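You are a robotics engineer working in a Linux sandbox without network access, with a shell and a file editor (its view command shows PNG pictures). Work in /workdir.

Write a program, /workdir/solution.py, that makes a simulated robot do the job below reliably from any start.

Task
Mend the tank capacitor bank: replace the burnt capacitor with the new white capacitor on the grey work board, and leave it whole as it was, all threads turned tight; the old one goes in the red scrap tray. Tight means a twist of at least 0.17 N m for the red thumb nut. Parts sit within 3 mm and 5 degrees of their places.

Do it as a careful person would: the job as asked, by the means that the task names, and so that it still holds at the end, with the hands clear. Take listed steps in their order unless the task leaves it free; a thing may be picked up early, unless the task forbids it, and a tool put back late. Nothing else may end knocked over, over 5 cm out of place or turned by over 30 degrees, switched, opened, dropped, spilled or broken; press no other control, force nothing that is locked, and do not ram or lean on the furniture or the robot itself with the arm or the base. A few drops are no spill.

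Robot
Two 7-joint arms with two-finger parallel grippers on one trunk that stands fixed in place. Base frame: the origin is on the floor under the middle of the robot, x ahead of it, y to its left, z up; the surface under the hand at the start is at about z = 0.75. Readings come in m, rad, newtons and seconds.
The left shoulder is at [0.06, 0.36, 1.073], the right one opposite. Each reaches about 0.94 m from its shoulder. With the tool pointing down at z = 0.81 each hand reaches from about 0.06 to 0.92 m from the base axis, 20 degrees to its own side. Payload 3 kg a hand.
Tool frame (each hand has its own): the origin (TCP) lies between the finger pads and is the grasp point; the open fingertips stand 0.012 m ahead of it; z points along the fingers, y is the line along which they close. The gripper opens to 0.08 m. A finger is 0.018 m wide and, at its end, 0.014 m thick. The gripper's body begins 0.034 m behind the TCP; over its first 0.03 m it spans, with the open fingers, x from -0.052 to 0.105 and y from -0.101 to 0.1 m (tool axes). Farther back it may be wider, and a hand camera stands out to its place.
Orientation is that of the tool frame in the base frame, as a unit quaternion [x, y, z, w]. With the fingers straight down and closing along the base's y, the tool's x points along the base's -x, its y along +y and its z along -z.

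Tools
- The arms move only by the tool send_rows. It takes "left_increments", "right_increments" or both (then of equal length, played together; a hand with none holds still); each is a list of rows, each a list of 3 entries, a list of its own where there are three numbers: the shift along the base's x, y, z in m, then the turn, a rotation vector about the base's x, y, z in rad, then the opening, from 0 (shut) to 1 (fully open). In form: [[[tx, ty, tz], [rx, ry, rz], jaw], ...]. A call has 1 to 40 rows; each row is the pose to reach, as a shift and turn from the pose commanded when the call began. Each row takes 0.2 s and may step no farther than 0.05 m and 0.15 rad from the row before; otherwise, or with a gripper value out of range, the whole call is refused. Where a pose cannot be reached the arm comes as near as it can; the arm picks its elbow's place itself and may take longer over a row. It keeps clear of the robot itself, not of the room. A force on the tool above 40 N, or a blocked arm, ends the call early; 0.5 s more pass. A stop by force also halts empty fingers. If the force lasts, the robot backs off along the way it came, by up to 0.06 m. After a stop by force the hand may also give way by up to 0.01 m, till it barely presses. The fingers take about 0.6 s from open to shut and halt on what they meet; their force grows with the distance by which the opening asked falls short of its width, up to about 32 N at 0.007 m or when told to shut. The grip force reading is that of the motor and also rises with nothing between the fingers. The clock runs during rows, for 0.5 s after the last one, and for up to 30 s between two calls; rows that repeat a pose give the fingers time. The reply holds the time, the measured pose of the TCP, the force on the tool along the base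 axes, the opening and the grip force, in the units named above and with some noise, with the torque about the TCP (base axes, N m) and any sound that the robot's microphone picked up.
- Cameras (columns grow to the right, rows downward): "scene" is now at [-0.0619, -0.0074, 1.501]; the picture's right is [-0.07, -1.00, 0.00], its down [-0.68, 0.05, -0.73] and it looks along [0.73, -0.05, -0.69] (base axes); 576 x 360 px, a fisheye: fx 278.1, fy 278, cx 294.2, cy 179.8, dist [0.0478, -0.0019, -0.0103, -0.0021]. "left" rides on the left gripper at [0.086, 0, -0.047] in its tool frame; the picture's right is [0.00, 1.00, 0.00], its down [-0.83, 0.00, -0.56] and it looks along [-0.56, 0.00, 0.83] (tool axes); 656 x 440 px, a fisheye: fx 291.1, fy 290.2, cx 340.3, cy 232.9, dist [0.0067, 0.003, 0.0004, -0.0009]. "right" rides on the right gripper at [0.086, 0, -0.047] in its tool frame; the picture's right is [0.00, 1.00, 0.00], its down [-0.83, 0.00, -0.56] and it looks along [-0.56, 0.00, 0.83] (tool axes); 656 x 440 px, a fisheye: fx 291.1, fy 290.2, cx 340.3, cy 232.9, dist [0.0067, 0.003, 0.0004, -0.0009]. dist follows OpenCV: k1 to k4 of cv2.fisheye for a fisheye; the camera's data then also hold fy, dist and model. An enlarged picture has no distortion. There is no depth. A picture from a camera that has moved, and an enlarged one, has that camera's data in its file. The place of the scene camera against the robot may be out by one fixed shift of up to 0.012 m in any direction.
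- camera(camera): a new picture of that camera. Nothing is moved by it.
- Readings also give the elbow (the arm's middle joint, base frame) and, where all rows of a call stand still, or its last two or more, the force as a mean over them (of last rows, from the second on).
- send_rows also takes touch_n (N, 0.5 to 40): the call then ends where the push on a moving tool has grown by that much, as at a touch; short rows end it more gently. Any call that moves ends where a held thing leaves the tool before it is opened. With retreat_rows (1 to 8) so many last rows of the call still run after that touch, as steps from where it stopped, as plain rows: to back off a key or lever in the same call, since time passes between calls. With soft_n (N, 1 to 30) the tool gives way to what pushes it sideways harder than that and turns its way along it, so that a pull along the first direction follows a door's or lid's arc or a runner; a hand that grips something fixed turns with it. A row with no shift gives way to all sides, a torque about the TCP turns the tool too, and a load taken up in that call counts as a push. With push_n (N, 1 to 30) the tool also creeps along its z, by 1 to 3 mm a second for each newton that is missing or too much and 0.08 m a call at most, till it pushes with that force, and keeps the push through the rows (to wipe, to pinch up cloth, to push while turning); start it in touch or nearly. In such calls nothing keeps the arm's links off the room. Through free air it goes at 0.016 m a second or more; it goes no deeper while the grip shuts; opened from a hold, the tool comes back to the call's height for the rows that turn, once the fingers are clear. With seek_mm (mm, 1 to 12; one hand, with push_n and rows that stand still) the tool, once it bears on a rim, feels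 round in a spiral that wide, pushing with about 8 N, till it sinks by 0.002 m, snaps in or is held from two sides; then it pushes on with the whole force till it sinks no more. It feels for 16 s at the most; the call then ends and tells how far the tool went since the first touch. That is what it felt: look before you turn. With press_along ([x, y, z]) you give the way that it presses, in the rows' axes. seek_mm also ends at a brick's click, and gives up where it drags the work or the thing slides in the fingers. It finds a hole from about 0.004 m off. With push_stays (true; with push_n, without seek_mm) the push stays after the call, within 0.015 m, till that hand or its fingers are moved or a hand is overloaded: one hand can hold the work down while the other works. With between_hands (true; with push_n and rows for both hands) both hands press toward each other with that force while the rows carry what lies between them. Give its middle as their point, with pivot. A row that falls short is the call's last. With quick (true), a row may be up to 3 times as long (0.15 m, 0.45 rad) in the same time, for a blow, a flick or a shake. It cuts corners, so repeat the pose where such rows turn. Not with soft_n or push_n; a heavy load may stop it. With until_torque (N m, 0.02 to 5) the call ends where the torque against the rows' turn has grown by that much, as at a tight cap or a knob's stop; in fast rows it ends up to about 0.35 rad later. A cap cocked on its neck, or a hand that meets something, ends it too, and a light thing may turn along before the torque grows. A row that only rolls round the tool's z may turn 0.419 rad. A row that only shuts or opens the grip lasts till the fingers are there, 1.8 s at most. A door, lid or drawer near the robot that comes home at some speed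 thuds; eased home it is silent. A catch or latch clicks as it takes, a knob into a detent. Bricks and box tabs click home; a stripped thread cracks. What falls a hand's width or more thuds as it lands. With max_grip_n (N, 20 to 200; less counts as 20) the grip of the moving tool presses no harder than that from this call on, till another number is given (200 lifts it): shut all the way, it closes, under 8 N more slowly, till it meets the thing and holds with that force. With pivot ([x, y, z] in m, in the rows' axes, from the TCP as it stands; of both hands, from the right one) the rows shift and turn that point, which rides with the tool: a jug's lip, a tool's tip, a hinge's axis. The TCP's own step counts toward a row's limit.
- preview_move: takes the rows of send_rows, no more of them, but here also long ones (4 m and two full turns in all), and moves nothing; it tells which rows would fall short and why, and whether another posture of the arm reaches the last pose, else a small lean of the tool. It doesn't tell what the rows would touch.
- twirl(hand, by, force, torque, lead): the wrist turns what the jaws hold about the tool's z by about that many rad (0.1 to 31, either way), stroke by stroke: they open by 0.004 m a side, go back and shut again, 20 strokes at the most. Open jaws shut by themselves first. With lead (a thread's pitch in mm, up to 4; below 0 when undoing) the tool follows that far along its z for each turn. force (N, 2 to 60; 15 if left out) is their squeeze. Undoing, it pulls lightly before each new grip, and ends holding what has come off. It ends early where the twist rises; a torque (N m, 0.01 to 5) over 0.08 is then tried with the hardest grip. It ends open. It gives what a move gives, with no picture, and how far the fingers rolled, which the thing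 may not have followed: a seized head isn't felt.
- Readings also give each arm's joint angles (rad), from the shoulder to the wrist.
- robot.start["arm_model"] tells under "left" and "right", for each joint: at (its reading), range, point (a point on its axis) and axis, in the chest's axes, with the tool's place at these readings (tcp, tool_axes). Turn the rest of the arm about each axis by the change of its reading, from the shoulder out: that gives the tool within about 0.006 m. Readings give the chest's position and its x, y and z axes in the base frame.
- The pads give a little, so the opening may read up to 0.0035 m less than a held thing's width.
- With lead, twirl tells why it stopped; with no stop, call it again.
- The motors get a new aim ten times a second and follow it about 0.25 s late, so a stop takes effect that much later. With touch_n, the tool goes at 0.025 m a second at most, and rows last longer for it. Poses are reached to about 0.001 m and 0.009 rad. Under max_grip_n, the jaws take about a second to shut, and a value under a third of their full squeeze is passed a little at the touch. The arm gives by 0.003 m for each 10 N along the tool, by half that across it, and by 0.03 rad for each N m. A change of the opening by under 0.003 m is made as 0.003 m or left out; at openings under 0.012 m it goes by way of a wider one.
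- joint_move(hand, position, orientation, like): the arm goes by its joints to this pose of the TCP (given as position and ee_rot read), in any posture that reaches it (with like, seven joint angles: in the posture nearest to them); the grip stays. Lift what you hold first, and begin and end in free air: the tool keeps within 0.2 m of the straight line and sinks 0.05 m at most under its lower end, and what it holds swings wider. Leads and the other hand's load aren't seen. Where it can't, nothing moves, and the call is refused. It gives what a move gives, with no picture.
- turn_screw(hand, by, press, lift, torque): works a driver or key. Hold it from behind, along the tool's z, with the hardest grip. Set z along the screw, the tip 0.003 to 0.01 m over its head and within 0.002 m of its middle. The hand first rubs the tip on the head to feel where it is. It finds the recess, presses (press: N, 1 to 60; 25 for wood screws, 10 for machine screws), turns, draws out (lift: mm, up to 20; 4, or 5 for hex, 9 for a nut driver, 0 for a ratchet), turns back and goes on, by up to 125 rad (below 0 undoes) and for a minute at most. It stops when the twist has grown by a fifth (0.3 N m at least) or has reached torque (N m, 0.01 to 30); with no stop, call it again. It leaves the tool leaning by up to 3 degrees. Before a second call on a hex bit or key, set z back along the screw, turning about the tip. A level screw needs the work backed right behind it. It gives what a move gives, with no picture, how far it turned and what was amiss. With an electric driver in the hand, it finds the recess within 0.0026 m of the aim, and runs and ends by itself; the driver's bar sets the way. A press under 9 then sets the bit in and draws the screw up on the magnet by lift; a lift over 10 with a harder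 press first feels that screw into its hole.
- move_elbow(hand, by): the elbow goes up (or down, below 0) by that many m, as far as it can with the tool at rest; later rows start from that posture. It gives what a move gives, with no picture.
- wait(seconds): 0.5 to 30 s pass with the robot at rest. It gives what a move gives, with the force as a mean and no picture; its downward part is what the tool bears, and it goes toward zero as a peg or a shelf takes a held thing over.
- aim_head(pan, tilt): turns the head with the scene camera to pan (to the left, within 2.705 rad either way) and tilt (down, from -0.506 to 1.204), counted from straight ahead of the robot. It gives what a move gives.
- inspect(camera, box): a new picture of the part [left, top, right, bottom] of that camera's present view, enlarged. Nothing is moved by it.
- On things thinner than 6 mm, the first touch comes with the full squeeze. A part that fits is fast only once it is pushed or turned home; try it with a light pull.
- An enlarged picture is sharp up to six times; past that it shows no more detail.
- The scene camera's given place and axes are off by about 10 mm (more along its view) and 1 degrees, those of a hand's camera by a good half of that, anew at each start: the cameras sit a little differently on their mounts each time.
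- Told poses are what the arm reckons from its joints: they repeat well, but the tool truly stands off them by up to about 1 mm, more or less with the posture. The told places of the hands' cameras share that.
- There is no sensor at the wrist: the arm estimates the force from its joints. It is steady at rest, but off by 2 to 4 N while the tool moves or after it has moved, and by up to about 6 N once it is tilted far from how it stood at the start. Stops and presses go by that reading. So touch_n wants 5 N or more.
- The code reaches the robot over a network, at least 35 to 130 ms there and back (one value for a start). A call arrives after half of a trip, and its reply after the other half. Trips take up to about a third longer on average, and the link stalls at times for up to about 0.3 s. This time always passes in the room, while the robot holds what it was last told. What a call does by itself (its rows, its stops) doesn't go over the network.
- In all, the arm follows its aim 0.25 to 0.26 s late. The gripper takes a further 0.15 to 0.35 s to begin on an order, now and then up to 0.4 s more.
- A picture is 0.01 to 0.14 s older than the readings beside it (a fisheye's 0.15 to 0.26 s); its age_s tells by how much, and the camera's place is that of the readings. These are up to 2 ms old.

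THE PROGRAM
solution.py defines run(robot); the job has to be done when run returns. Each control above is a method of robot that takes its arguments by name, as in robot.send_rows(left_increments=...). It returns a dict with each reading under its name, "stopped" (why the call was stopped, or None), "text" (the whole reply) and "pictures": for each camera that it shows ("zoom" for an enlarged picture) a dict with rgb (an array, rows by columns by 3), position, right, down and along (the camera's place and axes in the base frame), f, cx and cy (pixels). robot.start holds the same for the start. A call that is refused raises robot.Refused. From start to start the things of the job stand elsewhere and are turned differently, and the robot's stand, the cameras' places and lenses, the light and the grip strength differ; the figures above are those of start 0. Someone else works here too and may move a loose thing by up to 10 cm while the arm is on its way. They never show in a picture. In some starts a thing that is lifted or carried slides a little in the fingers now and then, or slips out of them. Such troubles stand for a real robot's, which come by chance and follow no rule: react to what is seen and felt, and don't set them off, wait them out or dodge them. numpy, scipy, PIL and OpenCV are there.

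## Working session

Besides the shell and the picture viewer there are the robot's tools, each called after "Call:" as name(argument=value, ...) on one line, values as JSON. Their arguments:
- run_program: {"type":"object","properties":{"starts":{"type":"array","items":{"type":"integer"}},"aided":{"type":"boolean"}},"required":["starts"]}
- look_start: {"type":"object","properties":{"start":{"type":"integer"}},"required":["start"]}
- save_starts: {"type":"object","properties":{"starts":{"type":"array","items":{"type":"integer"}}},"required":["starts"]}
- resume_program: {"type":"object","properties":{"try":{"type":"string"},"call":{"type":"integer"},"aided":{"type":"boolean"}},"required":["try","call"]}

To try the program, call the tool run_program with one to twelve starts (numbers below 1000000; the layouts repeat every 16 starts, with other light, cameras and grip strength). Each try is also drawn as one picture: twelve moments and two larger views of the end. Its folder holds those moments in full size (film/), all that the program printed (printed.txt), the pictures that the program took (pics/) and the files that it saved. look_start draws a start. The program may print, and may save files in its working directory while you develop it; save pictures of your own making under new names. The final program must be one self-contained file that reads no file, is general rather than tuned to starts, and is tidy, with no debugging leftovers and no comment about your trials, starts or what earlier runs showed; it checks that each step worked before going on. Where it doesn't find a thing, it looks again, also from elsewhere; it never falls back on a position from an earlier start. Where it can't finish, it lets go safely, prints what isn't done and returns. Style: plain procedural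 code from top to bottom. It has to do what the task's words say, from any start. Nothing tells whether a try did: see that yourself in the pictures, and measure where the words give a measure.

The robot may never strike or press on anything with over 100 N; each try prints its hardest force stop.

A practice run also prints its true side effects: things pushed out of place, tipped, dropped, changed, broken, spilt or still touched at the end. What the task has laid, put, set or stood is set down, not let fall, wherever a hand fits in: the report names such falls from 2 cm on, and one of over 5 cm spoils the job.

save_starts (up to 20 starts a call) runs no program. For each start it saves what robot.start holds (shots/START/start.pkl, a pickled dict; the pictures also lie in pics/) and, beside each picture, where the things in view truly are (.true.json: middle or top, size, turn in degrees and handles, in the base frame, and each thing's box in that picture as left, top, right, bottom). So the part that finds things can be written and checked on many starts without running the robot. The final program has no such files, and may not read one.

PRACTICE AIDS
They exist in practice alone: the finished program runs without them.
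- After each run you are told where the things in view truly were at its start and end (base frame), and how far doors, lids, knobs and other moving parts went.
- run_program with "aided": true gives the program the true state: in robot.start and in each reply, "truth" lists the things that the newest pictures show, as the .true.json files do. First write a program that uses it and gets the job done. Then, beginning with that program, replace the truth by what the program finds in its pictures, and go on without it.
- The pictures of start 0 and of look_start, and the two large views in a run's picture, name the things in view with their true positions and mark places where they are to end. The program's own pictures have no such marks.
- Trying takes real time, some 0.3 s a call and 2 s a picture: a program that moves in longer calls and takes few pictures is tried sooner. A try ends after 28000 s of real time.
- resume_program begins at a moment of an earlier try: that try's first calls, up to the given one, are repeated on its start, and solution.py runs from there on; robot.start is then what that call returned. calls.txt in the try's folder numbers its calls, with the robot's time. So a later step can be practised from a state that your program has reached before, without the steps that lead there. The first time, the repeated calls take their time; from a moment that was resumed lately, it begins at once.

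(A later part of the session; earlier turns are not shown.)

View /workdir/runs/026_start24/film.png

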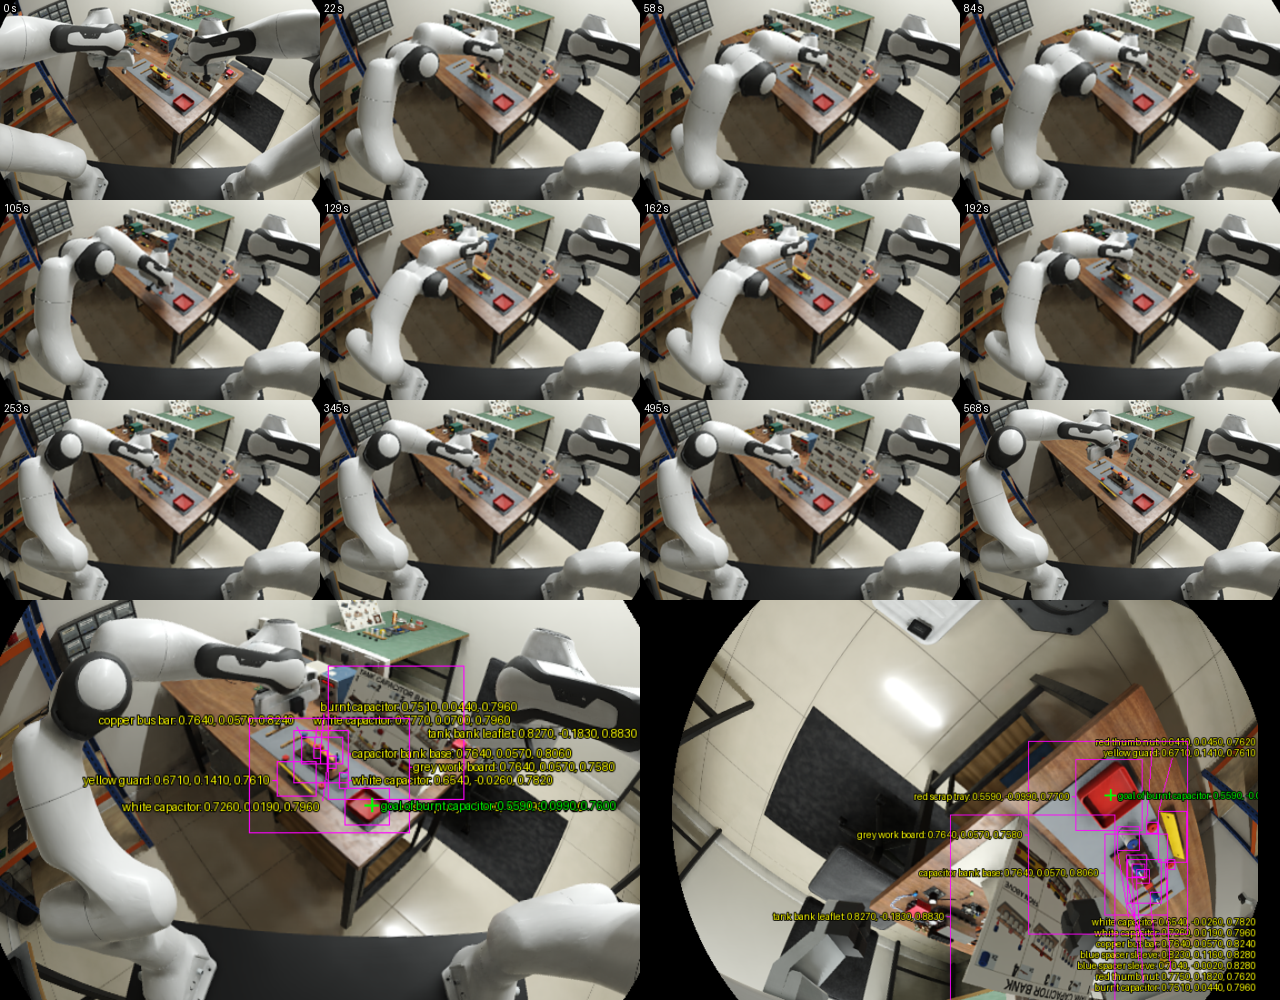

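View /workdir/runs/026_start59/film.png

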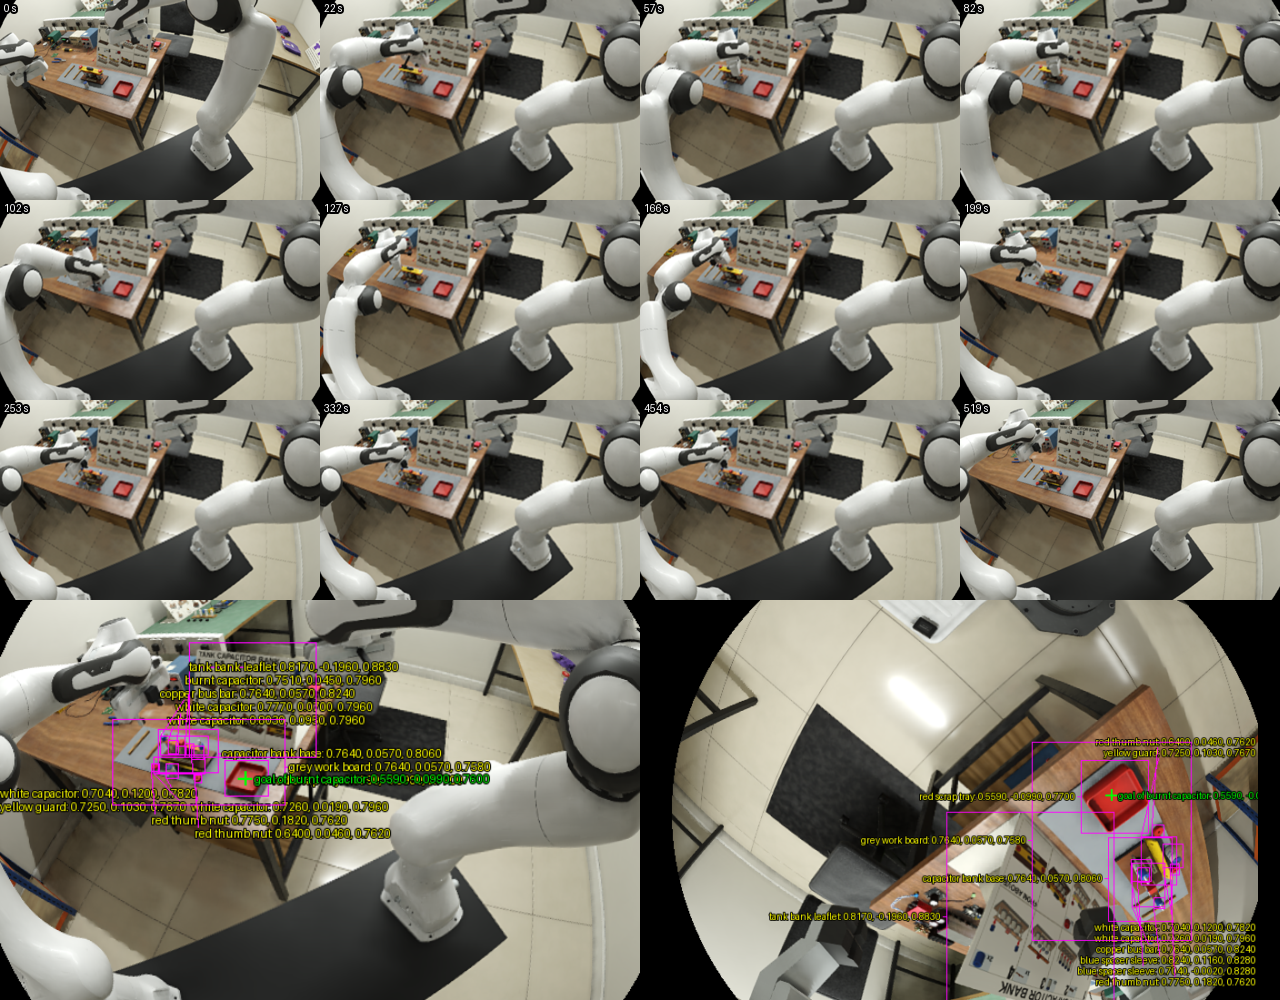

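```bash
cd /workdir && cat src/a_model.py
```

```text
"""Replaces the burnt capacitor of the tank capacitor bank, working with the left arm.

Every part is modelled as a few convex solids. Their outlines are fitted to the hand camera's
pictures, and grips, resting places and paths are planned on a height map of that model.
Poses are 4 x 4 matrices in the base frame. The bank and the board have x along their length,
y toward the robot and z = 0 on top of the board.
"""
import re
from functools import lru_cache
from itertools import chain, product

import cv2
import numpy as np
from numpy.linalg import inv, norm
from scipy.spatial.transform import Rotation

UP = np.array([0.0, 0.0, 1.0])
FINGERS_DOWN = np.diag([-1.0, 1.0, -1.0])
LEFT_SHOULDER = np.array([0.06, 0.36, 1.073])
RIGHT_HAND_REST = np.array([0.42, -0.36, 1.10])
ARM_LENGTH = 0.717         # from the shoulder to the wrist
WRIST_SWEEP = 5.4          # how far the wrist can roll, rad
TURNS_OF_THE_WRIST = np.array(sorted(range(-12, 12), key=abs)) * np.pi / 12
FULL_OPENING = 0.08
FINGERTIP = 0.012          # how far the fingertips stand ahead of the tool's origin
FINGER_ROOM = 0.012        # how much wider than a part the fingers open
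MARGIN = 0.0012            # least room between the hand and anything else
ROOMS = {7: 0.0, 4: 0.1, 2: 0.3, 0: 0.5}   # millimetres to spare sideways, and what so few cost a plan
TABLE_HEIGHT = 0.75
MAP_CORNER = np.array([0.0, -0.8])
MAP_CELLS = (1600, 1400)   # rows along y and columns along x, a millimetre each

BOARD_THICKNESS = 0.006
STUDS = (-0.084, 0.084)
CUPS = (-0.054, -0.018, 0.018, 0.054)
CAPACITOR_SEAT, BAR_SEAT, SLEEVE_SEAT, GUARD_SEAT, NUT_SEAT = 0.014, 0.060, 0.063, 0.081, 0.0848
NUT_START = NUT_SEAT + 0.006   # where a nut rests on the beginning of the thread
THREAD_PITCH = 0.001
LEAD_PER_RAD = THREAD_PITCH / (2 * np.pi)
SHORT_STROKE = 1.3         # enough to take a snug nut to the twist at which the pads slip, rad
NUT_PRESS = 0.0012         # how far the hand presses a nut down while turning it on
NUT_TORQUE = 0.23          # with a margin over the 0.17 N m asked for
OPEN_GROUND = (-0.19, 0.138)   # in the board's frame: where a toppled part is easiest to grip anew
STEEP = 0.45               # a hand that has to lean more than this cannot feel a part onto its seat
WORK_AREA = ((-0.35, -0.115), (0.35, 0.21))   # in the board's frame: where things are searched for
OVERSHOOT = 0.008          # how far below its expected rest a part is felt for
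LONGEST_SLIDE = 0.016      # how far a part can slide in the fingers and still be held
SEAT_OFFSETS = ((0, 0), (-0.0014, 0), (0.0014, 0), (0, 0.0012), (0, -0.0012), (-0.0028, 0), (0.0028, 0))

# For each colour: its hue and the span round it in degrees, and the saturations where it begins and is full.
HUES = {"red": (0, 10, 0.25, 0.4), "yellow": (51, 12, 0.35, 0.5), "blue": (-132, 28, 0.14, 0.26),
        "brown": (14, 22, 0.12, 0.25), "tan": (37, 7, 0.22, 0.3)}
FAINT, SEEN, SURE = 0.35, 0.5, 0.7   # shares of an outline found in a picture
# How far a fit may be expected to shift and turn its subject: x, y, z in m, then about x, y, z in rad.
ON_SURFACE = (0.01, 0.01, 0, 0, 0, 0.2)
ANYHOW = (0.01, 0.01, 0.01, 0.3, 0.3, 0.3)
IN_FINGERS = (0, 0, 0.005, 0, 0, 0)
ALONG_STUD = (0.0002, 0.0002, 0.01, 0, 0, 0)
CAMERA_PLAY = (0.0006, 0.0006, 0.0012, 0.0012, 0.0012, 0.0012)

world = {}


class Unfinished(Exception):
    """The job cannot go on."""


class Astray(Exception):
    """The part being handled is not where the model has it."""


# ---------------------------------------------------------------- geometry

def pose(position=(0, 0, 0), turn=(0, 0, 0)):
    result = np.eye(4)
    result[:3, :3] = Rotation.from_rotvec(turn).as_matrix()
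    result[:3, 3] = position
    return result


def carry(frame, points):
    return np.asarray(points) @ frame[:3, :3].T + frame[:3, 3]


def nudged(frame, shift=(0, 0, 0), turn=(0, 0, 0)):
    """The pose shifted along the base axes and turned about its own origin."""
    result = pose(frame[:3, 3] + shift, turn)
    result[:3, :3] = result[:3, :3] @ frame[:3, :3]
    return result


def at_height(frame, height):
    return nudged(frame, UP * (height - frame[2, 3]))


def turn_between(start, goal):
    return Rotation.from_matrix(goal[:3, :3] @ start[:3, :3].T).as_rotvec()


def distance(first, second):
    return norm(first[:3, 3] - second[:3, 3])


def sideways(kind, first, second):
    """How far any point of a thing of this kind moves sideways between two poses."""
    return norm((carry(first, kind["bulk"]) - carry(second, kind["bulk"]))[:, :2], axis=1).max()


def yaw_of(frame):
    return np.arctan2(frame[1, 0], frame[0, 0])


def lean_of(frame):
    return np.arccos(np.clip(frame[2, 2], -1, 1))


def slant_of(grip):
    """How far the hand leans when the part that it holds in this grip is upright."""
    return np.pi - lean_of(grip)


def wrap(angle):
    return (angle + np.pi) % (2 * np.pi) - np.pi


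def unit(vectors):
    return vectors / np.maximum(norm(vectors, axis=-1, keepdims=True), 1e-12)


def ramp(value, zero, one):
    return np.clip((value - zero) / (one - zero), 0, 1)


# ---------------------------------------------------------------- the parts

def prism(plan, low, high, colour=None, hollow=False):
    """An upright convex solid: its planes, points along its edges and points that fill it."""
    bottom, top = (np.c_[plan, np.full(len(plan), height)] for height in (low, high))
    sides = unit(np.cross(np.roll(top, -1, 0) - top, UP))
    points, ways, faces = [], [], []
    for i, side in enumerate(sides):
        j = (i + 1) % len(sides)
        for start, end, other in ((top[i], top[j], UP), (bottom[i], bottom[j], -UP),
                                  (bottom[i], top[i], sides[i - 1])):
            count = int(np.clip(np.ceil(norm(end - start) / 0.003), 1, 50))
            points += [start + (end - start) * (k + 0.5) / count for k in range(count)]
            ways += [unit(end - start)] * count
            faces += [(side, other)] * count
    normals = np.vstack([sides, UP, -UP])
    offsets = np.r_[(sides * top).sum(1), high, -low]
    spans = [np.linspace(a, b, int((b - a) / 0.005) + 2)
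             for a, b in zip(np.min(plan, 0), np.max(plan, 0))]
    grid = np.stack(np.meshgrid(*spans, np.linspace(low, high, 3)), -1).reshape(-1, 3)
    corners = np.vstack([bottom, top])
    bulk = np.vstack([corners, grid[(grid @ normals.T < offsets + 1e-6).all(1)]])
    return dict(points=np.array(points), ways=np.array(ways), faces=np.array(faces), bulk=bulk,
                normals=normals, offsets=offsets, corners=corners, colour=colour, hollow=hollow)


def disc(diameter, low, high, colour=None, x=0.0):
    angles = np.arange(24) * np.pi / 12
    radius = 0.503 * diameter
    return prism(np.c_[x + radius * np.cos(angles), radius * np.sin(angles)], low, high, colour)


def block(xs, ys, low, high, **looks):
    (left, right), (near, far) = sorted(xs), sorted(ys)
    return prism([(left, near), (right, near), (right, far), (left, far)], low, high, **looks)


def slab(length, width, low, high, **looks):
    return block((-length / 2, length / 2), (-width / 2, width / 2), low, high, **looks)


def skin(lows, highs, step):
    """Points all over a box but for its face of least z."""
    spans = [np.linspace(low, high, int((high - low) / step) + 2) for low, high in zip(lows, highs)]
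    grid = np.stack(np.meshgrid(*spans), -1).reshape(-1, 3)
    return grid[(grid == highs).any(1) | (grid == lows)[:, :2].any(1)]


def shape(*solids, slop=0.0012, topples=(), **handling):
    """A kind of thing. Its first solid is the one by whose colour it is searched for.

    slop is how far its true outline may lie off the model, and topples lists the turns about its x
    at which it may lie after a fall. A part that is handled has the width and the top of its grip,
    a place in the board's frame to be parked near, and its form.
    """
    filled = [solid for solid in solids if not solid["hollow"]]
    return dict(handling, slop=slop, topples=topples, filled=filled, middle=solids[0]["corners"].mean(0),
                marks=[solid for solid in solids if solid["colour"]],
                bulk=np.vstack([solid["bulk"] for solid in filled]),
                normals=np.vstack([solid["normals"] for solid in filled]),
                offsets=np.concatenate([solid["offsets"] for solid in filled]),
                firsts=np.cumsum([0] + [len(solid["offsets"]) for solid in filled[:-1]]))


NUT = shape(disc(0.0244, 0.0038, 0.013, "red"), disc(0.016, 0, 0.0038),
            width=0.0244, top=0.013, parking=(0.096, 0.08), form="round", topples=(np.pi, np.pi / 2))
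SLEEVE = shape(disc(0.018, 0, 0.018, "blue"),
               width=0.018, top=0.018, parking=(0.032, 0.08), form="round", topples=(np.pi / 2,))
CAPACITOR = shape(disc(0.026, 0.0435, 0.046, "blue"), disc(0.0255, 0.0025, 0.0435, "any"),
                  disc(0.026, 0, 0.0025, "blue"), disc(0.0045, 0.046, 0.053, "any"),
                  width=0.026, top=0.046, parking=(0.12, 0.08), form="round", topples=(np.pi / 2, 0.8))
BURNT = shape(disc(0.026, 0, 0.046, "scorched"), disc(0.0045, 0.046, 0.053, "any"),
              width=0.026, top=0.046, parking=(0.12, 0.08), form="round", topples=(np.pi / 2, 0.8))
BAR = shape(slab(0.02, 0.02, 0.003, 0.017, colour="red"), slab(0.19, 0.02, 0, 0.003, colour="any"),
            width=0.02, top=0.017, parking=(0.0, 0.12), form="strip", topples=(np.pi / 2, -np.pi / 2))
GUARD = shape(slab(0.196, 0.034, 0, 0.004, colour="yellow"), slab(0.05, 0.012, 0.004, 0.019),
              width=0.05, top=0.019, parking=(0.0, 0.157), form="strip", topples=(2.16, -2.16))
BASE = shape(slab(0.196, 0.08, 0.0132, 0.0136, colour="brown"), slab(0.196, 0.08, 0, 0.0132),
             *[disc(0.006, 0.0136, 0.099, x=x) for x in STUDS],
             *[disc(0.033, 0.0136, 0.020, x=x) for x in CUPS], form="strip")
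TRAY = shape(slab(0.098, 0.098, 0, 0.028, colour="red", hollow=True), slab(0.098, 0.098, 0, 0.004),
             *[block((x, 0.9 * x), (-0.049, 0.049), 0, 0.028) for x in (-0.049, 0.049)],
             *[block((-0.049, 0.049), (y, 0.9 * y), 0, 0.028) for y in (-0.049, 0.049)],
             slop=0.003, form="box")
# The board comes with its two rails and with the room taken by the leaflet that leans behind it.
BOARD = shape(slab(0.64, 0.2, -BOARD_THICKNESS, 0, colour="grey"),
              *[block((x - 0.006, x + 0.006), (-0.078, 0.053), 0, 0.01) for x in (0.16, 0.26)],
              *[block((-0.36, 0.11), (-0.115 - y, -0.124 - y), 0, 0.012 + 1.97 * y)
                for y in np.arange(15) * 0.009], slop=0.003)
# In the tool's frame: the gripper's body, the camera's bracket, the camera, the box opposite, the wrist.
HAND_BODY = np.vstack([skin((-0.027, -0.104, -0.10), (0.027, 0.104, -0.034), 0.006),
                       skin((0.027, -0.017, -0.10), (0.113, 0.017, -0.054), 0.006),
                       skin((0.081, -0.017, -0.054), (0.106, 0.017, -0.042), 0.006),
                       skin((-0.055, -0.019, -0.10), (-0.027, 0.019, -0.042), 0.006),
                       skin((-0.09, -0.09, -0.2), (0.09, 0.09, -0.10), 0.02)])


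@lru_cache(maxsize=None)
def fingers(millimetres):
    half = millimetres / 2000
    return shape(*[block((-side, side), (sign * (half + inner), sign * (half + outer)), low, high)
                   for sign in (1, -1)
                   for side, inner, outer, low, high in ((0.009, 0, 0.0145, -0.010, 0.012),
                                                         (0.011, 0.004, 0.036, -0.034, -0.010))])


def add_thing(name, kind, place="loose"):
    """Enters a thing in the model. Its place is a seat (x, z) on the bank, or a word; known is
    the pose in which the hand left it or a close look found it, doubtful whether pictures gainsay that."""
    thing = dict(name=name, shape=kind, place=place, seat=place, pose=None, known=None,
                 seen=False, doubtful=False, toppled=False)
    world["things"].append(thing)
    return thing


def is_seat(place):
    return isinstance(place, tuple)


def seat_pose(seat):
    return world["base"]["pose"] @ pose((seat[0], 0, seat[1]))


def seated():
    return [thing for thing in world["things"] if is_seat(thing["place"])]


def set_bank(base_pose):
    world["base"]["pose"] = base_pose
    for thing in seated():
        thing["pose"] = seat_pose(thing["place"])


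def others(*things):
    """All things of known pose but the given ones."""
    names = [thing["name"] for thing in things if thing]
    return [thing for thing in world["things"]
            if thing["pose"] is not None and thing["name"] not in names]


def depth_in(points, thing):
    """How deep the deepest of these points lies inside the thing; below 0 if they keep clear of it."""
    kind = thing["shape"]
    outside = carry(inv(thing["pose"]), points) @ kind["normals"].T - kind["offsets"]
    return -np.maximum.reduceat(outside, kind["firsts"], axis=1).min()


def is_free(points, things):
    """Whether these points could be those of a part: none deep in the table or in one of the things."""
    depths = [depth_in(points, thing) for thing in things if not thing["doubtful"]]
    return max([world["table"] - points[:, 2].min(), *depths]) < 0.004


def neighbours(thing):
    """The loose parts so near the thing that they may be in the hand's way, the nearest first."""
    bulk = carry(thing["pose"], thing["shape"]["bulk"])
    loose = [other for other in others(thing, world["tray"]) if other["place"] == "loose"]
    gaps = [-depth_in(bulk, other) for other in loose]
    return [loose[k] for k in np.argsort(gaps) if gaps[k] < 0.11]


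def relief(things):
    """A height map of the table with these things on it, each a little wider than it is."""
    heights = np.full(MAP_CELLS, world["table"], np.float32)
    solids = [carry(thing["pose"], solid["corners"])
              for thing in things for solid in thing["shape"]["filled"]]
    for corners in sorted(solids, key=lambda corners: corners[:, 2].max()):
        cells = np.rint((corners[:, :2] - MAP_CORNER) * 1000).astype(np.int32)
        cv2.fillConvexPoly(heights, cv2.convexHull(cells), float(corners[:, 2].max()))
    return widened(heights, 1)


def widened(heights, millimetres):
    return cv2.dilate(heights, cv2.getStructuringElement(cv2.MORPH_ELLIPSE, (2 * millimetres + 1,) * 2))


def floor_under(points, heights):
    cells = np.rint((points[..., :2] - MAP_CORNER) * 1000).astype(int)
    return heights[cells[..., 1].clip(0, MAP_CELLS[0] - 1), cells[..., 0].clip(0, MAP_CELLS[1] - 1)]


def clearance(points, heights):
    return (points[:, 2] - floor_under(points, heights)).min()
```

```bash
cd /workdir && cat src/f_handle.py src/g_run.py
```

```text
# ---------------------------------------------------------------- handling

def aim(plan, thing, target, gap):
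    """Hovers over the planned pose until a fresh look no longer changes the plan."""
    goal = plan(thing, target)
    for _ in range(4):
        if goal is None:
            break
        travel(above(goal, gap, world["table"] + 0.08 * (not world["held"])))
        world["picture"] = observe()
        previous, goal = goal, plan(thing, target)
        if goal is not None and distance(goal, previous) < 0.004 and norm(turn_between(goal, previous)) < 0.1:
            break
    return goal


def sink(height, overshoot=0.0):
    """Lowers the tool to a touch, or this far past the height; tells how far above that it ends."""
    if feel_along(height - overshoot) and tool()[2, 3] > height + 0.003:
        feel_along(height - overshoot, force=9)
    return tool()[2, 3] - height


def rise_clear():
    travel(above(tool(), 0.03))


def surround(thing, grasp):
    """Lowers the open fingers round the thing."""
    if not is_sure_of(thing):
        raise Astray("it is not where it was")
    travel(above(grasp, 0.03))
    if sink(grasp[2, 3]) > 0.003:
        raise Astray("the fingers met something on their way to it")


def check_grip(thing):
    if abs(world["reading"]["left_opening"] - thing["shape"]["width"] + 0.001) > 0.003:
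        raise Astray("the fingers did not close on it")


def lift(thing):
    """Takes up the gripped thing and draws it clear of all that it sits on."""
    thing["place"], thing["doubtful"], world["held"] = "held", False, thing
    clear = above(tool(), 0.005)[2, 3]
    if feel_along(clear, force=15) and feel_along(clear, force=20):
        raise Astray("it is stuck")


def pick(thing, target):
    """Grips the thing in a way that suits the target and lifts it; false if there is no room for that."""
    world["opening"] = thing["shape"]["width"] + FINGER_ROOM
    grasp = aim(plan_grasp, thing, target, 0.05)
    entry = None if grasp is None else way_in(thing, grasp, relief(others()))
    if entry is None:
        return False
    surround(thing, entry)
    if entry is not grasp and not follow(path(tool(), grasp, 0.005), touch_n=8):
        raise Astray("the fingers met something on their way to it")
    set_fingers(0)
    check_grip(thing)
    # The pads centre the thing and square it up; in the other directions it stays where it was.
    missed = inv(tool()) @ grasp
    thing["grip"] = (pose(missed[:3, 3] * (1, 0, 1), turn_between(pose(), missed) * (0, 1, 0))
                     @ inv(grasp) @ thing["pose"])
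    lift(thing)
    return True


def let_go(thing):
    world["held"] = None
    set_fingers(thing["shape"]["width"] + FINGER_ROOM)
    rise_clear()


def line_up(thing, goal):
    """Repeats the approach until the arm's scatter leaves no point of the load far to one side."""
    for _ in range(6):
        travel(goal)
        if sideways(thing["shape"], thing["pose"], goal @ thing["grip"]) < 0.0005:
            return


def put(thing, target):
    """Sets the held thing down at the target; false, and still holding it, if it does not go there."""
    for offset in SEAT_OFFSETS if is_seat(target) else [(0, 0)] * 3:
        release = aim(plan_release, thing, target, LONGEST_SLIDE)
        if release is None:
            return False
        if target == "tray" and not is_sure_of(world["tray"]):
            find(world["tray"])
            continue
        if is_seat(target):
            release = release @ pose((*offset, 0))
            line_up(thing, above(release, 0.004))
        else:
            travel(above(release, LONGEST_SLIDE))
        gap = sink(release[2, 3], OVERSHOOT)
        if 0.001 - OVERSHOOT < gap < (0.003 if is_seat(target) else LONGEST_SLIDE):
            thing["pose"] = nudged(thing["pose"], -UP * gap)
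            let_go(thing)
            check_placed(thing, target)
            return True
        feel_along(above(release, 0.005)[2, 3], force=20)
    return False


def check_placed(thing, target):
    """Makes sure by a picture of where the thing has come to rest."""
    if is_seat(target):
        thing["place"], thing["pose"] = target, seat_pose(target)
        height = height_on_stud(thing, observe())
        stayed = height is not None and abs(height - target[1]) < 0.003
    else:
        upright = lean_of(thing["pose"]) < 0.06
        thing["pose"] = nudged(thing["pose"], turn=np.cross(thing["pose"][:3, 2], UP))
        thing["place"], thing["known"] = "loose", thing["pose"]
        observe()
        stayed = upright and thing["seen"] and not thing["toppled"]
    if not stayed:
        find(thing)


def is_at(thing, target):
    if target == "tray":
        middle = carry(inv(world["tray"]["pose"]) @ thing["pose"], UP * thing["shape"]["top"] / 2)
        return np.abs(middle).max() < 0.036
    return thing["place"] == target if is_seat(target) else not thing["toppled"]


def drag(thing, touch, shift):
    """Presses the shut fingertips on a thing that lies in a tight corner, and draws it out."""
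    world["opening"] = 0.0
    travel(above(touch, 0.02))
    if abs(sink(touch[2, 3], OVERSHOOT)) < 0.005:
        pressed = nudged(tool(), UP * -0.0015)
        follow([pressed] + path(pressed, nudged(pressed, shift), 0.005), touch_n=20)
    rise_clear()


def make_room(thing):
    """Moves a part aside that keeps the fingers from the thing, or else draws the thing away."""
    blocker = blocker_of(thing)
    if blocker:
        transfer(blocker, "aside")
    elif not is_seat(thing["place"]):
        plan = plan_drag(thing)
        if plan is not None:
            drag(thing, *plan)


def take(thing, target):
    """Takes the thing up, and tells where it can go: the target, or else a free spot on the way."""
    if thing["shape"] is NUT and is_seat(thing["place"]):
        unscrew(thing)
        return target
    for step in (target, "parked"):
        if pick(thing, step):
            return step
    if is_sure_of(thing):
        make_room(thing)
    raise Astray("there was no room for the fingers round it")


def transfer(thing, target):
    """Moves a part to a seat on the bank, to the "tray", or to a free spot ("parked", or well "aside")."""
    for _ in range(10):
        try:
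            step = take(thing, target)
            if put(thing, step):
                if step == target and is_at(thing, target):
                    return
            elif put(thing, "parked"):
                find(thing)
            else:
                raise Unfinished(f"there is no place to put the {thing['name']} down")
        except Astray as trouble:
            recover(thing, trouble)
    raise Unfinished(f"the {thing['name']} does not go where it belongs")


def recover(thing, trouble):
    """Lets go, and finds out where the thing is now, and any part near it that it may have knocked."""
    print(f"Looking for the {thing['name']} again: {trouble}.")
    let_go(thing)
    world["robot"].wait(seconds=1.5)
    if not is_seat(thing["place"]) or height_on_stud(thing, observe()) is None:
        find(thing)
    for other in neighbours(thing):
        if other["doubtful"]:
            examine(other, other["pose"])


# ---------------------------------------------------------------- the nuts

def stroke(nut, angle):
    """Grips the nut and turns it with the wrist: above 0 undoes it, below 0 presses it on."""
    roll(0, -NUT_PRESS * (angle < 0), angle)
    check_grip(nut)
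    x, height = nut["place"]
    nut["place"] = (x, float(np.clip(height + angle * LEAD_PER_RAD, NUT_SEAT, NUT_START)))
    nut["pose"] = seat_pose(nut["place"])


def swing_back(nut, end):
    """Opens the fingers and turns them to where the next stroke begins, level with the nut."""
    goal = plan_turn(nut, end)
    roll(NUT["width"] + FINGER_ROOM, goal[2, 3] - tool()[2, 3], hand_angles(goal)[0] - hand_angles(tool())[0])


def unscrew(nut):
    """Turns the nut until it follows a light pull, and lifts it off."""
    world["opening"] = NUT["width"] + FINGER_ROOM
    surround(nut, aim(plan_turn, nut, -1, 0.04))
    for _ in range(24):
        stroke(nut, np.clip((NUT_START - nut["place"][1]) / LEAD_PER_RAD + 0.3, SHORT_STROKE, WRIST_SWEEP))
        if nut["place"][1] > NUT_START - 0.0003:
            nut["grip"], start = inv(tool()) @ nudged(nut["pose"], centring(nut)), tool()
            send([row(UP * 0.004)] * 3)
            if tool()[2, 3] - start[2, 3] > 0.0025:
                lift(nut)
                return
            send([row(UP * -0.004)])
        swing_back(nut, -1)
    rise_clear()
    raise Unfinished(f"the {nut['name']} does not come off")


def centring(nut):
    return (tool() - nut["pose"])[:3, 3] * (1, 1, 0)


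def run_down(nut):
    """Turns the nut down its stud until it is about to bear on the guard."""
    for _ in range(4):
        world["opening"] = NUT["width"] + FINGER_ROOM
        grasp = aim(plan_turn, nut, 1, 0.04)
        height = height_on_stud(nut, world["picture"])
        if height is not None:
            nut["place"] = (nut["place"][0], float(np.clip(height, NUT_SEAT, NUT_START)))
            nut["pose"] = seat_pose(nut["place"])
        strokes = int((nut["place"][1] - NUT_SEAT - 0.0005) / (WRIST_SWEEP * LEAD_PER_RAD))
        if strokes <= 0:
            return
        surround(nut, at_height(grasp, plan_turn(nut, 1)[2, 3]))
        for _ in range(strokes):
            stroke(nut, -WRIST_SWEEP)
            swing_back(nut, 1)
        rise_clear()
    raise Unfinished(f"the {nut['name']} does not run down its thread")


def twist_home():
    """Twists the nut up to the torque and gives how far the fingers rolled; inf if the torque never came."""
    reply = world["reading"] = world["robot"].twirl(
        hand="left", by=4.5, force=60, torque=NUT_TORQUE, lead=THREAD_PITCH * 1000)
    rolled = re.search(r"fingers rolled: (\S+)", reply["text"])
    return abs(float(rolled[1])) if rolled and "stopped:" in reply["text"] else np.inf


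def tighten(nut):
    """Turns the nut until it no longer gives under the twist asked for."""
    world["opening"] = NUT["width"] + FINGER_ROOM
    surround(nut, aim(plan_turn, nut, 0.3, 0.04))
    rolled = np.inf
    for _ in range(8):
        stroke(nut, -SHORT_STROKE)
        swing_back(nut, 0.3)
        before, rolled = rolled, twist_home()
        # On a tight nut the fingers roll hardly at all, or a little each time where the pads slip.
        if rolled < 0.15 or max(before, rolled) < 0.55:
            rise_clear()
            return
        swing_back(nut, 0.3)
    rise_clear()
    raise Unfinished(f"the {nut['name']} does not get tight")


def persist(step, nut):
    """Repeats a step on a nut for as long as it goes astray."""
    for _ in range(4):
        try:
            step(nut)
            return
        except Astray as trouble:
            recover(nut, trouble)
            if not is_seat(nut["place"]):
                transfer(nut, nut["seat"])
    raise Unfinished(f"the {nut['name']} cannot be turned")


# ---------------------------------------------------------------- the job

def bank_in(pictures):
    """A rough pose of the bank, from the long yellow patch of its guard; None if there is none."""
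    for picture in pictures:
        for middle, length, yaw in patches(picture, dict(name="", shape=GUARD), GUARD_SEAT + 0.007):
            if 0.14 < length < 0.26:
                rough = pose(np.r_[middle[:2], world["table"] + BOARD_THICKNESS], UP * yaw)
                return rough if rough[:2, 1] @ middle[:2] < 0 else nudged(rough, turn=UP * np.pi)
    return None


def overview():
    """Finds the bank from afar, then from above, and gives the picture from above."""
    pictures = [prepared(picture) for picture in world["robot"].start["pictures"].values()]
    for y in (0.3, 0.05, -0.15, 0.15):
        world["board"]["pose"] = bank_in(pictures)
        if world["board"]["pose"] is not None:
            go_over(carry(world["board"]["pose"], (-0.06, 0.03, 0)), 0.25)
            picture = take_picture()
            rough = world["board"]["pose"] = bank_in([picture])
            if rough is not None:
                set_bank(rough)
                return picture
        travel(hand_pose((0.6, y, 1.1), 0))
        pictures = [take_picture()]
    raise Unfinished("the bank cannot be found")


def balance_colours(picture):
    """Scales the colours so that the work board comes out a middle grey."""
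    front_strip = list(product(np.linspace(-0.25, 0.25, 40), (0.06, 0.07, 0.08), [0]))
    points = carry(world["board"]["pose"], front_strip)
    points = points[unhidden(picture, points, others())]
    world["gain"] = world["gain"] * 0.55 / np.median(sample(picture, picture["image"], points[None])[0], 0)


def survey_bank(guard, nuts):
    """Measures the bank, and how the camera sits on the hand, from several sides."""
    picture = overview()
    balance_colours(picture)
    pictures = [prepared(picture, picture["hand"])]
    for x, aside in ((0, -np.pi / 2), (0.07, 0), (-0.084, np.pi / 2), (-0.084, 0), (None, None)):
        found, share = fit([world["base"], guard, *nuts], pictures, (0.02, 0.02, 0, 0, 0, 0.1),
                           reach=0.016, camera_play=CAMERA_PLAY)
        set_bank(found)
        if x is not None:
            go_over(carry(found, (x, 0, 0)), 0.15, aside)
            pictures.append(take_picture())
    if (share or 0) < SURE:
        raise Unfinished("the bank does not look as expected")
    return pictures


def gauge_height(nut):
    """Touches the top of a nut, and moves the whole model to the height that this shows."""
    world["opening"] = NUT["width"] / 2
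    top = nut["pose"][2, 3] + NUT["top"] + FINGERTIP
    travel(hand_pose(np.r_[nut["pose"][:2, 3], top + 0.03], working_heading()))
    error = sink(top, 0.03)
    rise_clear()
    if abs(error) > 0.025:
        raise Unfinished("the bank does not stand where it seemed to")
    world["table"] += error
    world["mount"][2] -= error
    for thing in others():
        thing["pose"] = nudged(thing["pose"], UP * error)


def darkest(capacitors, pictures):
    """The capacitor whose side looks darkest."""
    levels = []
    for capacitor in capacitors:
        angles, heights = np.meshgrid(np.linspace(0.6, 2.5, 12), np.linspace(0.012, 0.036, 8))
        side = np.c_[0.013 * np.cos(angles.ravel()), 0.013 * np.sin(angles.ravel()), heights.ravel()]
        points = carry(capacitor["pose"], side)
        levels.append(np.median(np.concatenate([
            sample(picture, picture["image"], points[None])[0, unhidden(picture, points, others())].min(1)
            for picture in pictures])))
    if not min(levels) < 0.6 * sorted(levels)[1]:
        raise Unfinished("no capacitor looks burnt")
    return capacitors[np.argmin(levels)]


def spot(thing, pictures):
    """Finds a loose thing in the pictures at hand, or else by looking round."""
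    found, share = max((search(thing, [picture]) for picture in pictures), key=lambda result: result[1])
    if share > SURE:
        thing["pose"] = found
    else:
        find(thing)


def mend(to_do):
    """Does the job, and strikes each step off the list when it is done."""
    world["board"] = add_thing("work board", BOARD, "fixed")
    world["base"] = add_thing("bank", BASE, "fixed")
    capacitors = [add_thing(f"capacitor {k + 1}", CAPACITOR, (x, CAPACITOR_SEAT)) for k, x in enumerate(CUPS)]
    bar = add_thing("bus bar", BAR, (0, BAR_SEAT))
    sleeves = [add_thing(f"sleeve {k + 1}", SLEEVE, (x, SLEEVE_SEAT)) for k, x in enumerate(STUDS)]
    guard = add_thing("guard", GUARD, (0, GUARD_SEAT))
    nuts = [add_thing(f"nut {k + 1}", NUT, (x, NUT_SEAT)) for k, x in enumerate(STUDS)]
    world["tray"] = add_thing("scrap tray", TRAY)
    new = add_thing("new capacitor", CAPACITOR)

    rest_right_arm()
    pictures = survey_bank(guard, nuts)
    gauge_height(nuts[0])
    for picture in pictures:
        correct_camera(picture)
    board, share = fit([world["board"]], pictures[::2], (0.03, 0.03, 0, 0, 0, 0.1), reach=0.04)
    if not is_seen(share):
        raise Unfinished("the work board cannot be found")
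    world["board"]["pose"] = board
    burnt = darkest(capacitors, pictures)
    burnt.update(name="burnt capacitor", shape=BURNT)
    spot(world["tray"], pictures)
    spot(new, pictures)
    new["seat"] = burnt["seat"]
    for nut in nuts:
        nut["seat"] = (nut["seat"][0], NUT_START)

    stack = [*nuts, guard, *sleeves, bar]
    for part in stack:
        transfer(part, "parked")
    to_do.pop(0)
    transfer(burnt, "tray")
    burnt["place"] = "scrapped"
    to_do.pop(0)
    transfer(new, new["seat"])
    to_do.pop(0)
    for part in reversed(stack):
        transfer(part, part["seat"])
    to_do.pop(0)
    # Both nuts are run down before either is tightened, lest the first one lever the stack.
    for nut in nuts:
        persist(run_down, nut)
    for nut in nuts + nuts[:1]:
        persist(tighten, nut)
    to_do.pop(0)


def withdraw():
    """Sets down whatever is still held, and takes the hand clear of the work."""
    held = world["held"]
    try:
        if held and not put(held, "parked"):
            sink(world["table"])
    except (Unfinished, Astray) as trouble:
        print(f"The {held['name']} may not be where it was meant to rest: {trouble}.")
    world["held"] = None
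    set_fingers(min(world["reading"]["left_opening"] + FINGER_ROOM, FULL_OPENING))
    feel_along(max(tool()[2, 3], world["table"] + 0.15), force=20)
    follow(drawn_in(path(tool(), at_height(tool(), max(tool()[2, 3], world["table"] + 0.25)), 0.035)))


def run(robot):
    world.clear()
    world.update(robot=robot, reading=robot.start, things=[], held=None, opening=0.04,
                 table=TABLE_HEIGHT, mount=np.zeros(6), gain=np.full(3, 1 / 255))
    to_do = ["taking the bank apart", "putting the burnt capacitor in the tray",
             "fitting the new capacitor", "putting the bank together", "tightening the nuts"]
    try:
        mend(to_do)
        print("The bank is mended.")
    except (Unfinished, Astray, robot.Refused) as trouble:
        print(f"Stopped: {trouble}. Not done: {', '.join(to_do)}.")
    withdraw()
```

```bash
cd /workdir && cat src/e_track.py; ls runs/026_start24/pics | tail -20; ls runs/026_start59/pics | tail
```

```text
# ---------------------------------------------------------------- keeping track

def observe():
    """Takes a picture and brings the load, the bank and the loose things near by up to date."""
    picture = take_picture()
    if world["held"]:
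        track_load(picture)
    x, y, z = carry(inv(world["base"]["pose"]), tool()[:3, 3])
    share = track_bank(picture) if abs(x) < 0.11 and abs(y) < 0.04 and z < 0.18 else None
    if share is not None and share <= FAINT:
        refind_bank()
    for thing in others():
        if thing["place"] == "loose":
            sight = picture["eye"] - thing["pose"][:3, 3]
            thing["seen"] = norm(sight) < min(0.3, 3 * sight[2]) and track(thing, picture)
    return picture


def track_load(picture):
    """Measures how far the held part has slid in the fingers, which shade much of its outline."""
    held = world["held"]
    best, best_score = held["pose"], 0.25
    for slide in np.arange(0, LONGEST_SLIDE, 0.003):
        guess = tool() @ pose(UP * slide) @ held["grip"]
        found, share = fit([dict(held, pose=guess)], [picture], IN_FINGERS, reach=0.0025, about=tool())
        score = (share or 0) - 10 * distance(found, held["pose"])
        if score > best_score:
            best, best_score = found, score
    held["pose"], held["grip"] = best, inv(tool()) @ best


def track_bank(picture):
    """Follows the bank's base, and gives the share of its outline that was found."""
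    found, share = fit([world["base"]], [picture], (0.003, 0.003, 0, 0, 0, 0.03), reach=0.005)
    if (share or 0) > FAINT:
        set_bank(found)
    return share


def refind_bank():
    """Looks for the bank from above: where it was, and then farther and farther round that."""
    last = world["base"]["pose"]
    shifts = sorted(product(np.arange(-3, 4) * 0.035, repeat=2), key=norm)
    for aside in (0, -np.pi / 2):
        go_over(last[:3, 3], 0.22, aside)
        picture = take_picture()
        for shift, spin in product(shifts, (0, 0.3, -0.3)):
            set_bank(nudged(last, (*shift, 0), UP * spin))
            set_bank(fit([world["base"]], [picture], ON_SURFACE, reach=0.025)[0])
            if (track_bank(picture) or 0) > FAINT:
                if (fit([world["base"], *seated()], [picture], ALONG_STUD)[1] or 0) > SURE:
                    return
        set_bank(last)
    raise Unfinished("the bank cannot be found")


def track(thing, picture):
    """Follows a loose thing, also if it has been moved, and tells whether it was seen."""
    found, share = fit([thing], [picture], ON_SURFACE)
    if share is None:
        return False
    if share < SURE:
        elsewhere, better = search(thing, [picture], within=0.13)
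        if better > max(SURE, share + 0.2):
            found, share = elsewhere, better
    # A known pose is more exact than one picture is, and holds unless the thing has plainly moved.
    known = found if thing["known"] is None else thing["known"]
    moved = sideways(thing["shape"], found, known) > 0.004
    if is_seen(share):
        thing["pose"] = found if moved else known
    thing["doubtful"] = moved or not is_seen(share)
    return is_seen(share)


def height_on_stud(thing, picture):
    """How high above the board a seated part really sits; None if it is not seen there."""
    best, best_share = None, SEEN
    for rise in (0, 0.003, -0.003, 0.006, -0.006, 0.01):
        found, share = fit([dict(thing, pose=nudged(thing["pose"], UP * rise))], [picture], ALONG_STUD,
                           reach=0.0025)
        if (share or 0) > best_share + 0.03:
            best, best_share = found[2, 3] - world["base"]["pose"][2, 3], share
    return best


def is_sure_of(thing):
    """Whether a thing's pose has just been borne out, by the last picture or by a close look."""
    return thing.pop("examined", False) or thing["seen"] or is_seat(thing["place"])


def find(thing):
    """Looks for a thing from one viewpoint after another, and makes sure of it from close by."""
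    last = thing["pose"]
    thing["pose"], thing["place"] = None, "loose"
    views = [(carry(world["board"]["pose"], (x, y, 0)), 0.22, aside)
             for y, aside in ((0.05, 0), (-0.02, -2.5)) for x in (-0.05, -0.23, 0.13)]
    if last is not None:
        views = [(last[:3, 3], 0.17, aside) for aside in (0, -2.0)] + views
    for spot, height, aside in views:
        go_over(spot, height, aside)
        picture = observe()
        guess, share = search(dict(thing, pose=last), [picture], fallen=True)
        if is_seat(thing["seat"]) and is_seen(share_on_seat(thing, [picture])):
            if examine(thing, seat_pose(thing["seat"])):
                return
        if is_seen(share) and examine(thing, guess):
            return
    raise Unfinished(f"the {thing['name']} cannot be found")


def share_on_seat(thing, pictures):
    if any(other["place"] == thing["seat"] for other in seated()):
        return None
    return fit([dict(thing, pose=seat_pose(thing["seat"]))], pictures, (0.001, 0.001, 0.001, 0, 0, 0))[1]


def examine(thing, guess):
    """Settles a thing's pose from two close views, and tells whether it is really there."""
    pictures = []
    for aside in (0, -np.pi / 2):
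        go_over(guess[:3, 3], 0.13, aside)
        pictures.append(observe())
    trial = dict(thing, pose=guess)
    resting, resting_share = search(trial, pictures, 0.06, fallen=True)
    askew, askew_share = search(trial, pictures, 0.06, fallen=True, freedom=ANYHOW)
    options = [(resting_share, resting, "loose"), (askew_share - 0.04, askew, "loose")]
    if is_seat(thing["seat"]):
        options.append(((share_on_seat(thing, pictures) or 0) + 0.1, seat_pose(thing["seat"]), thing["seat"]))
    share, found, place = max(options, key=lambda option: option[0])
    if not is_seen(share):
        return False
    if place == "loose":
        found = right_way_round(thing["shape"], found, pictures)
    thing.update(pose=found, known=found, place=place, examined=True, doubtful=False,
                 toppled=lean_of(found) > STEEP)
    return True


def right_way_round(kind, frame, pictures):
    """The pose or its reverse, for a part whose outline hardly tells one end from the other."""
    if kind is NUT and abs(frame[2, 2]) > 0.9:
        upside_down = any(shows_boss(frame, picture) for picture in pictures)
        return frame if upside_down == (frame[2, 2] < 0) else end_for_end(kind, frame)
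    if kind is CAPACITOR and lean_of(frame) > STEEP:
        return max(frame, end_for_end(kind, frame),
                   key=lambda way: sum(terminal_glint(way, picture) for picture in pictures))
    return frame


def end_for_end(kind, frame):
    return frame @ pose(UP * kind["top"], (np.pi, 0, 0))


def terminal_glint(frame, picture):
    """How much brighter the place of a capacitor's terminal is than what lies on either side of it."""
    axis = carry(frame, UP * (CAPACITOR["top"] + np.linspace(0.003, 0.006, 4)[:, None]))
    across = unit(np.cross(frame[:3, 2], axis[0] - picture["eye"]))
    points = axis + across * np.linspace(-0.005, 0.005, 11)[:, None, None]
    levels = sample(picture, picture["image"], points).mean((1, 2))
    return levels[3:-3].max() - max(levels[0], levels[-1])


def shows_boss(frame, picture):
    """Whether a nut that lies flat shows the dark flank of its boss, and so is upside down."""
    top = carry(frame, UP * NUT["top"] / 2) + UP * NUT["top"] / 2
    toward = picture["eye"] - top
    angles = np.arctan2(toward[1], toward[0]) + np.linspace(-0.6, 0.6, 7)
    rays = np.c_[np.cos(angles), np.sin(angles), 0 * angles][:, None] * np.linspace(0.004, 0.012, 17)[:, None]
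    red = sample(picture, picture["image"], top + rays)[..., 0].mean(0)
    brim = np.minimum(np.maximum.accumulate(red), np.maximum.accumulate(red[::-1])[::-1])
    return bool((red < 0.94 * brim).any())


171_left.json
171_left.png
177_left.json
177_left.png
179_left.json
179_left.png
181_left.json
181_left.png
187_left.json
187_left.png
189_left.json
189_left.png
191_left.json
191_left.png
197_left.json
197_left.png
199_left.json
199_left.png
201_left.json
201_left.png
190_left.json
190_left.png
192_left.json
192_left.png
198_left.json
198_left.png
200_left.json
200_left.png
202_left.json
202_left.png
```

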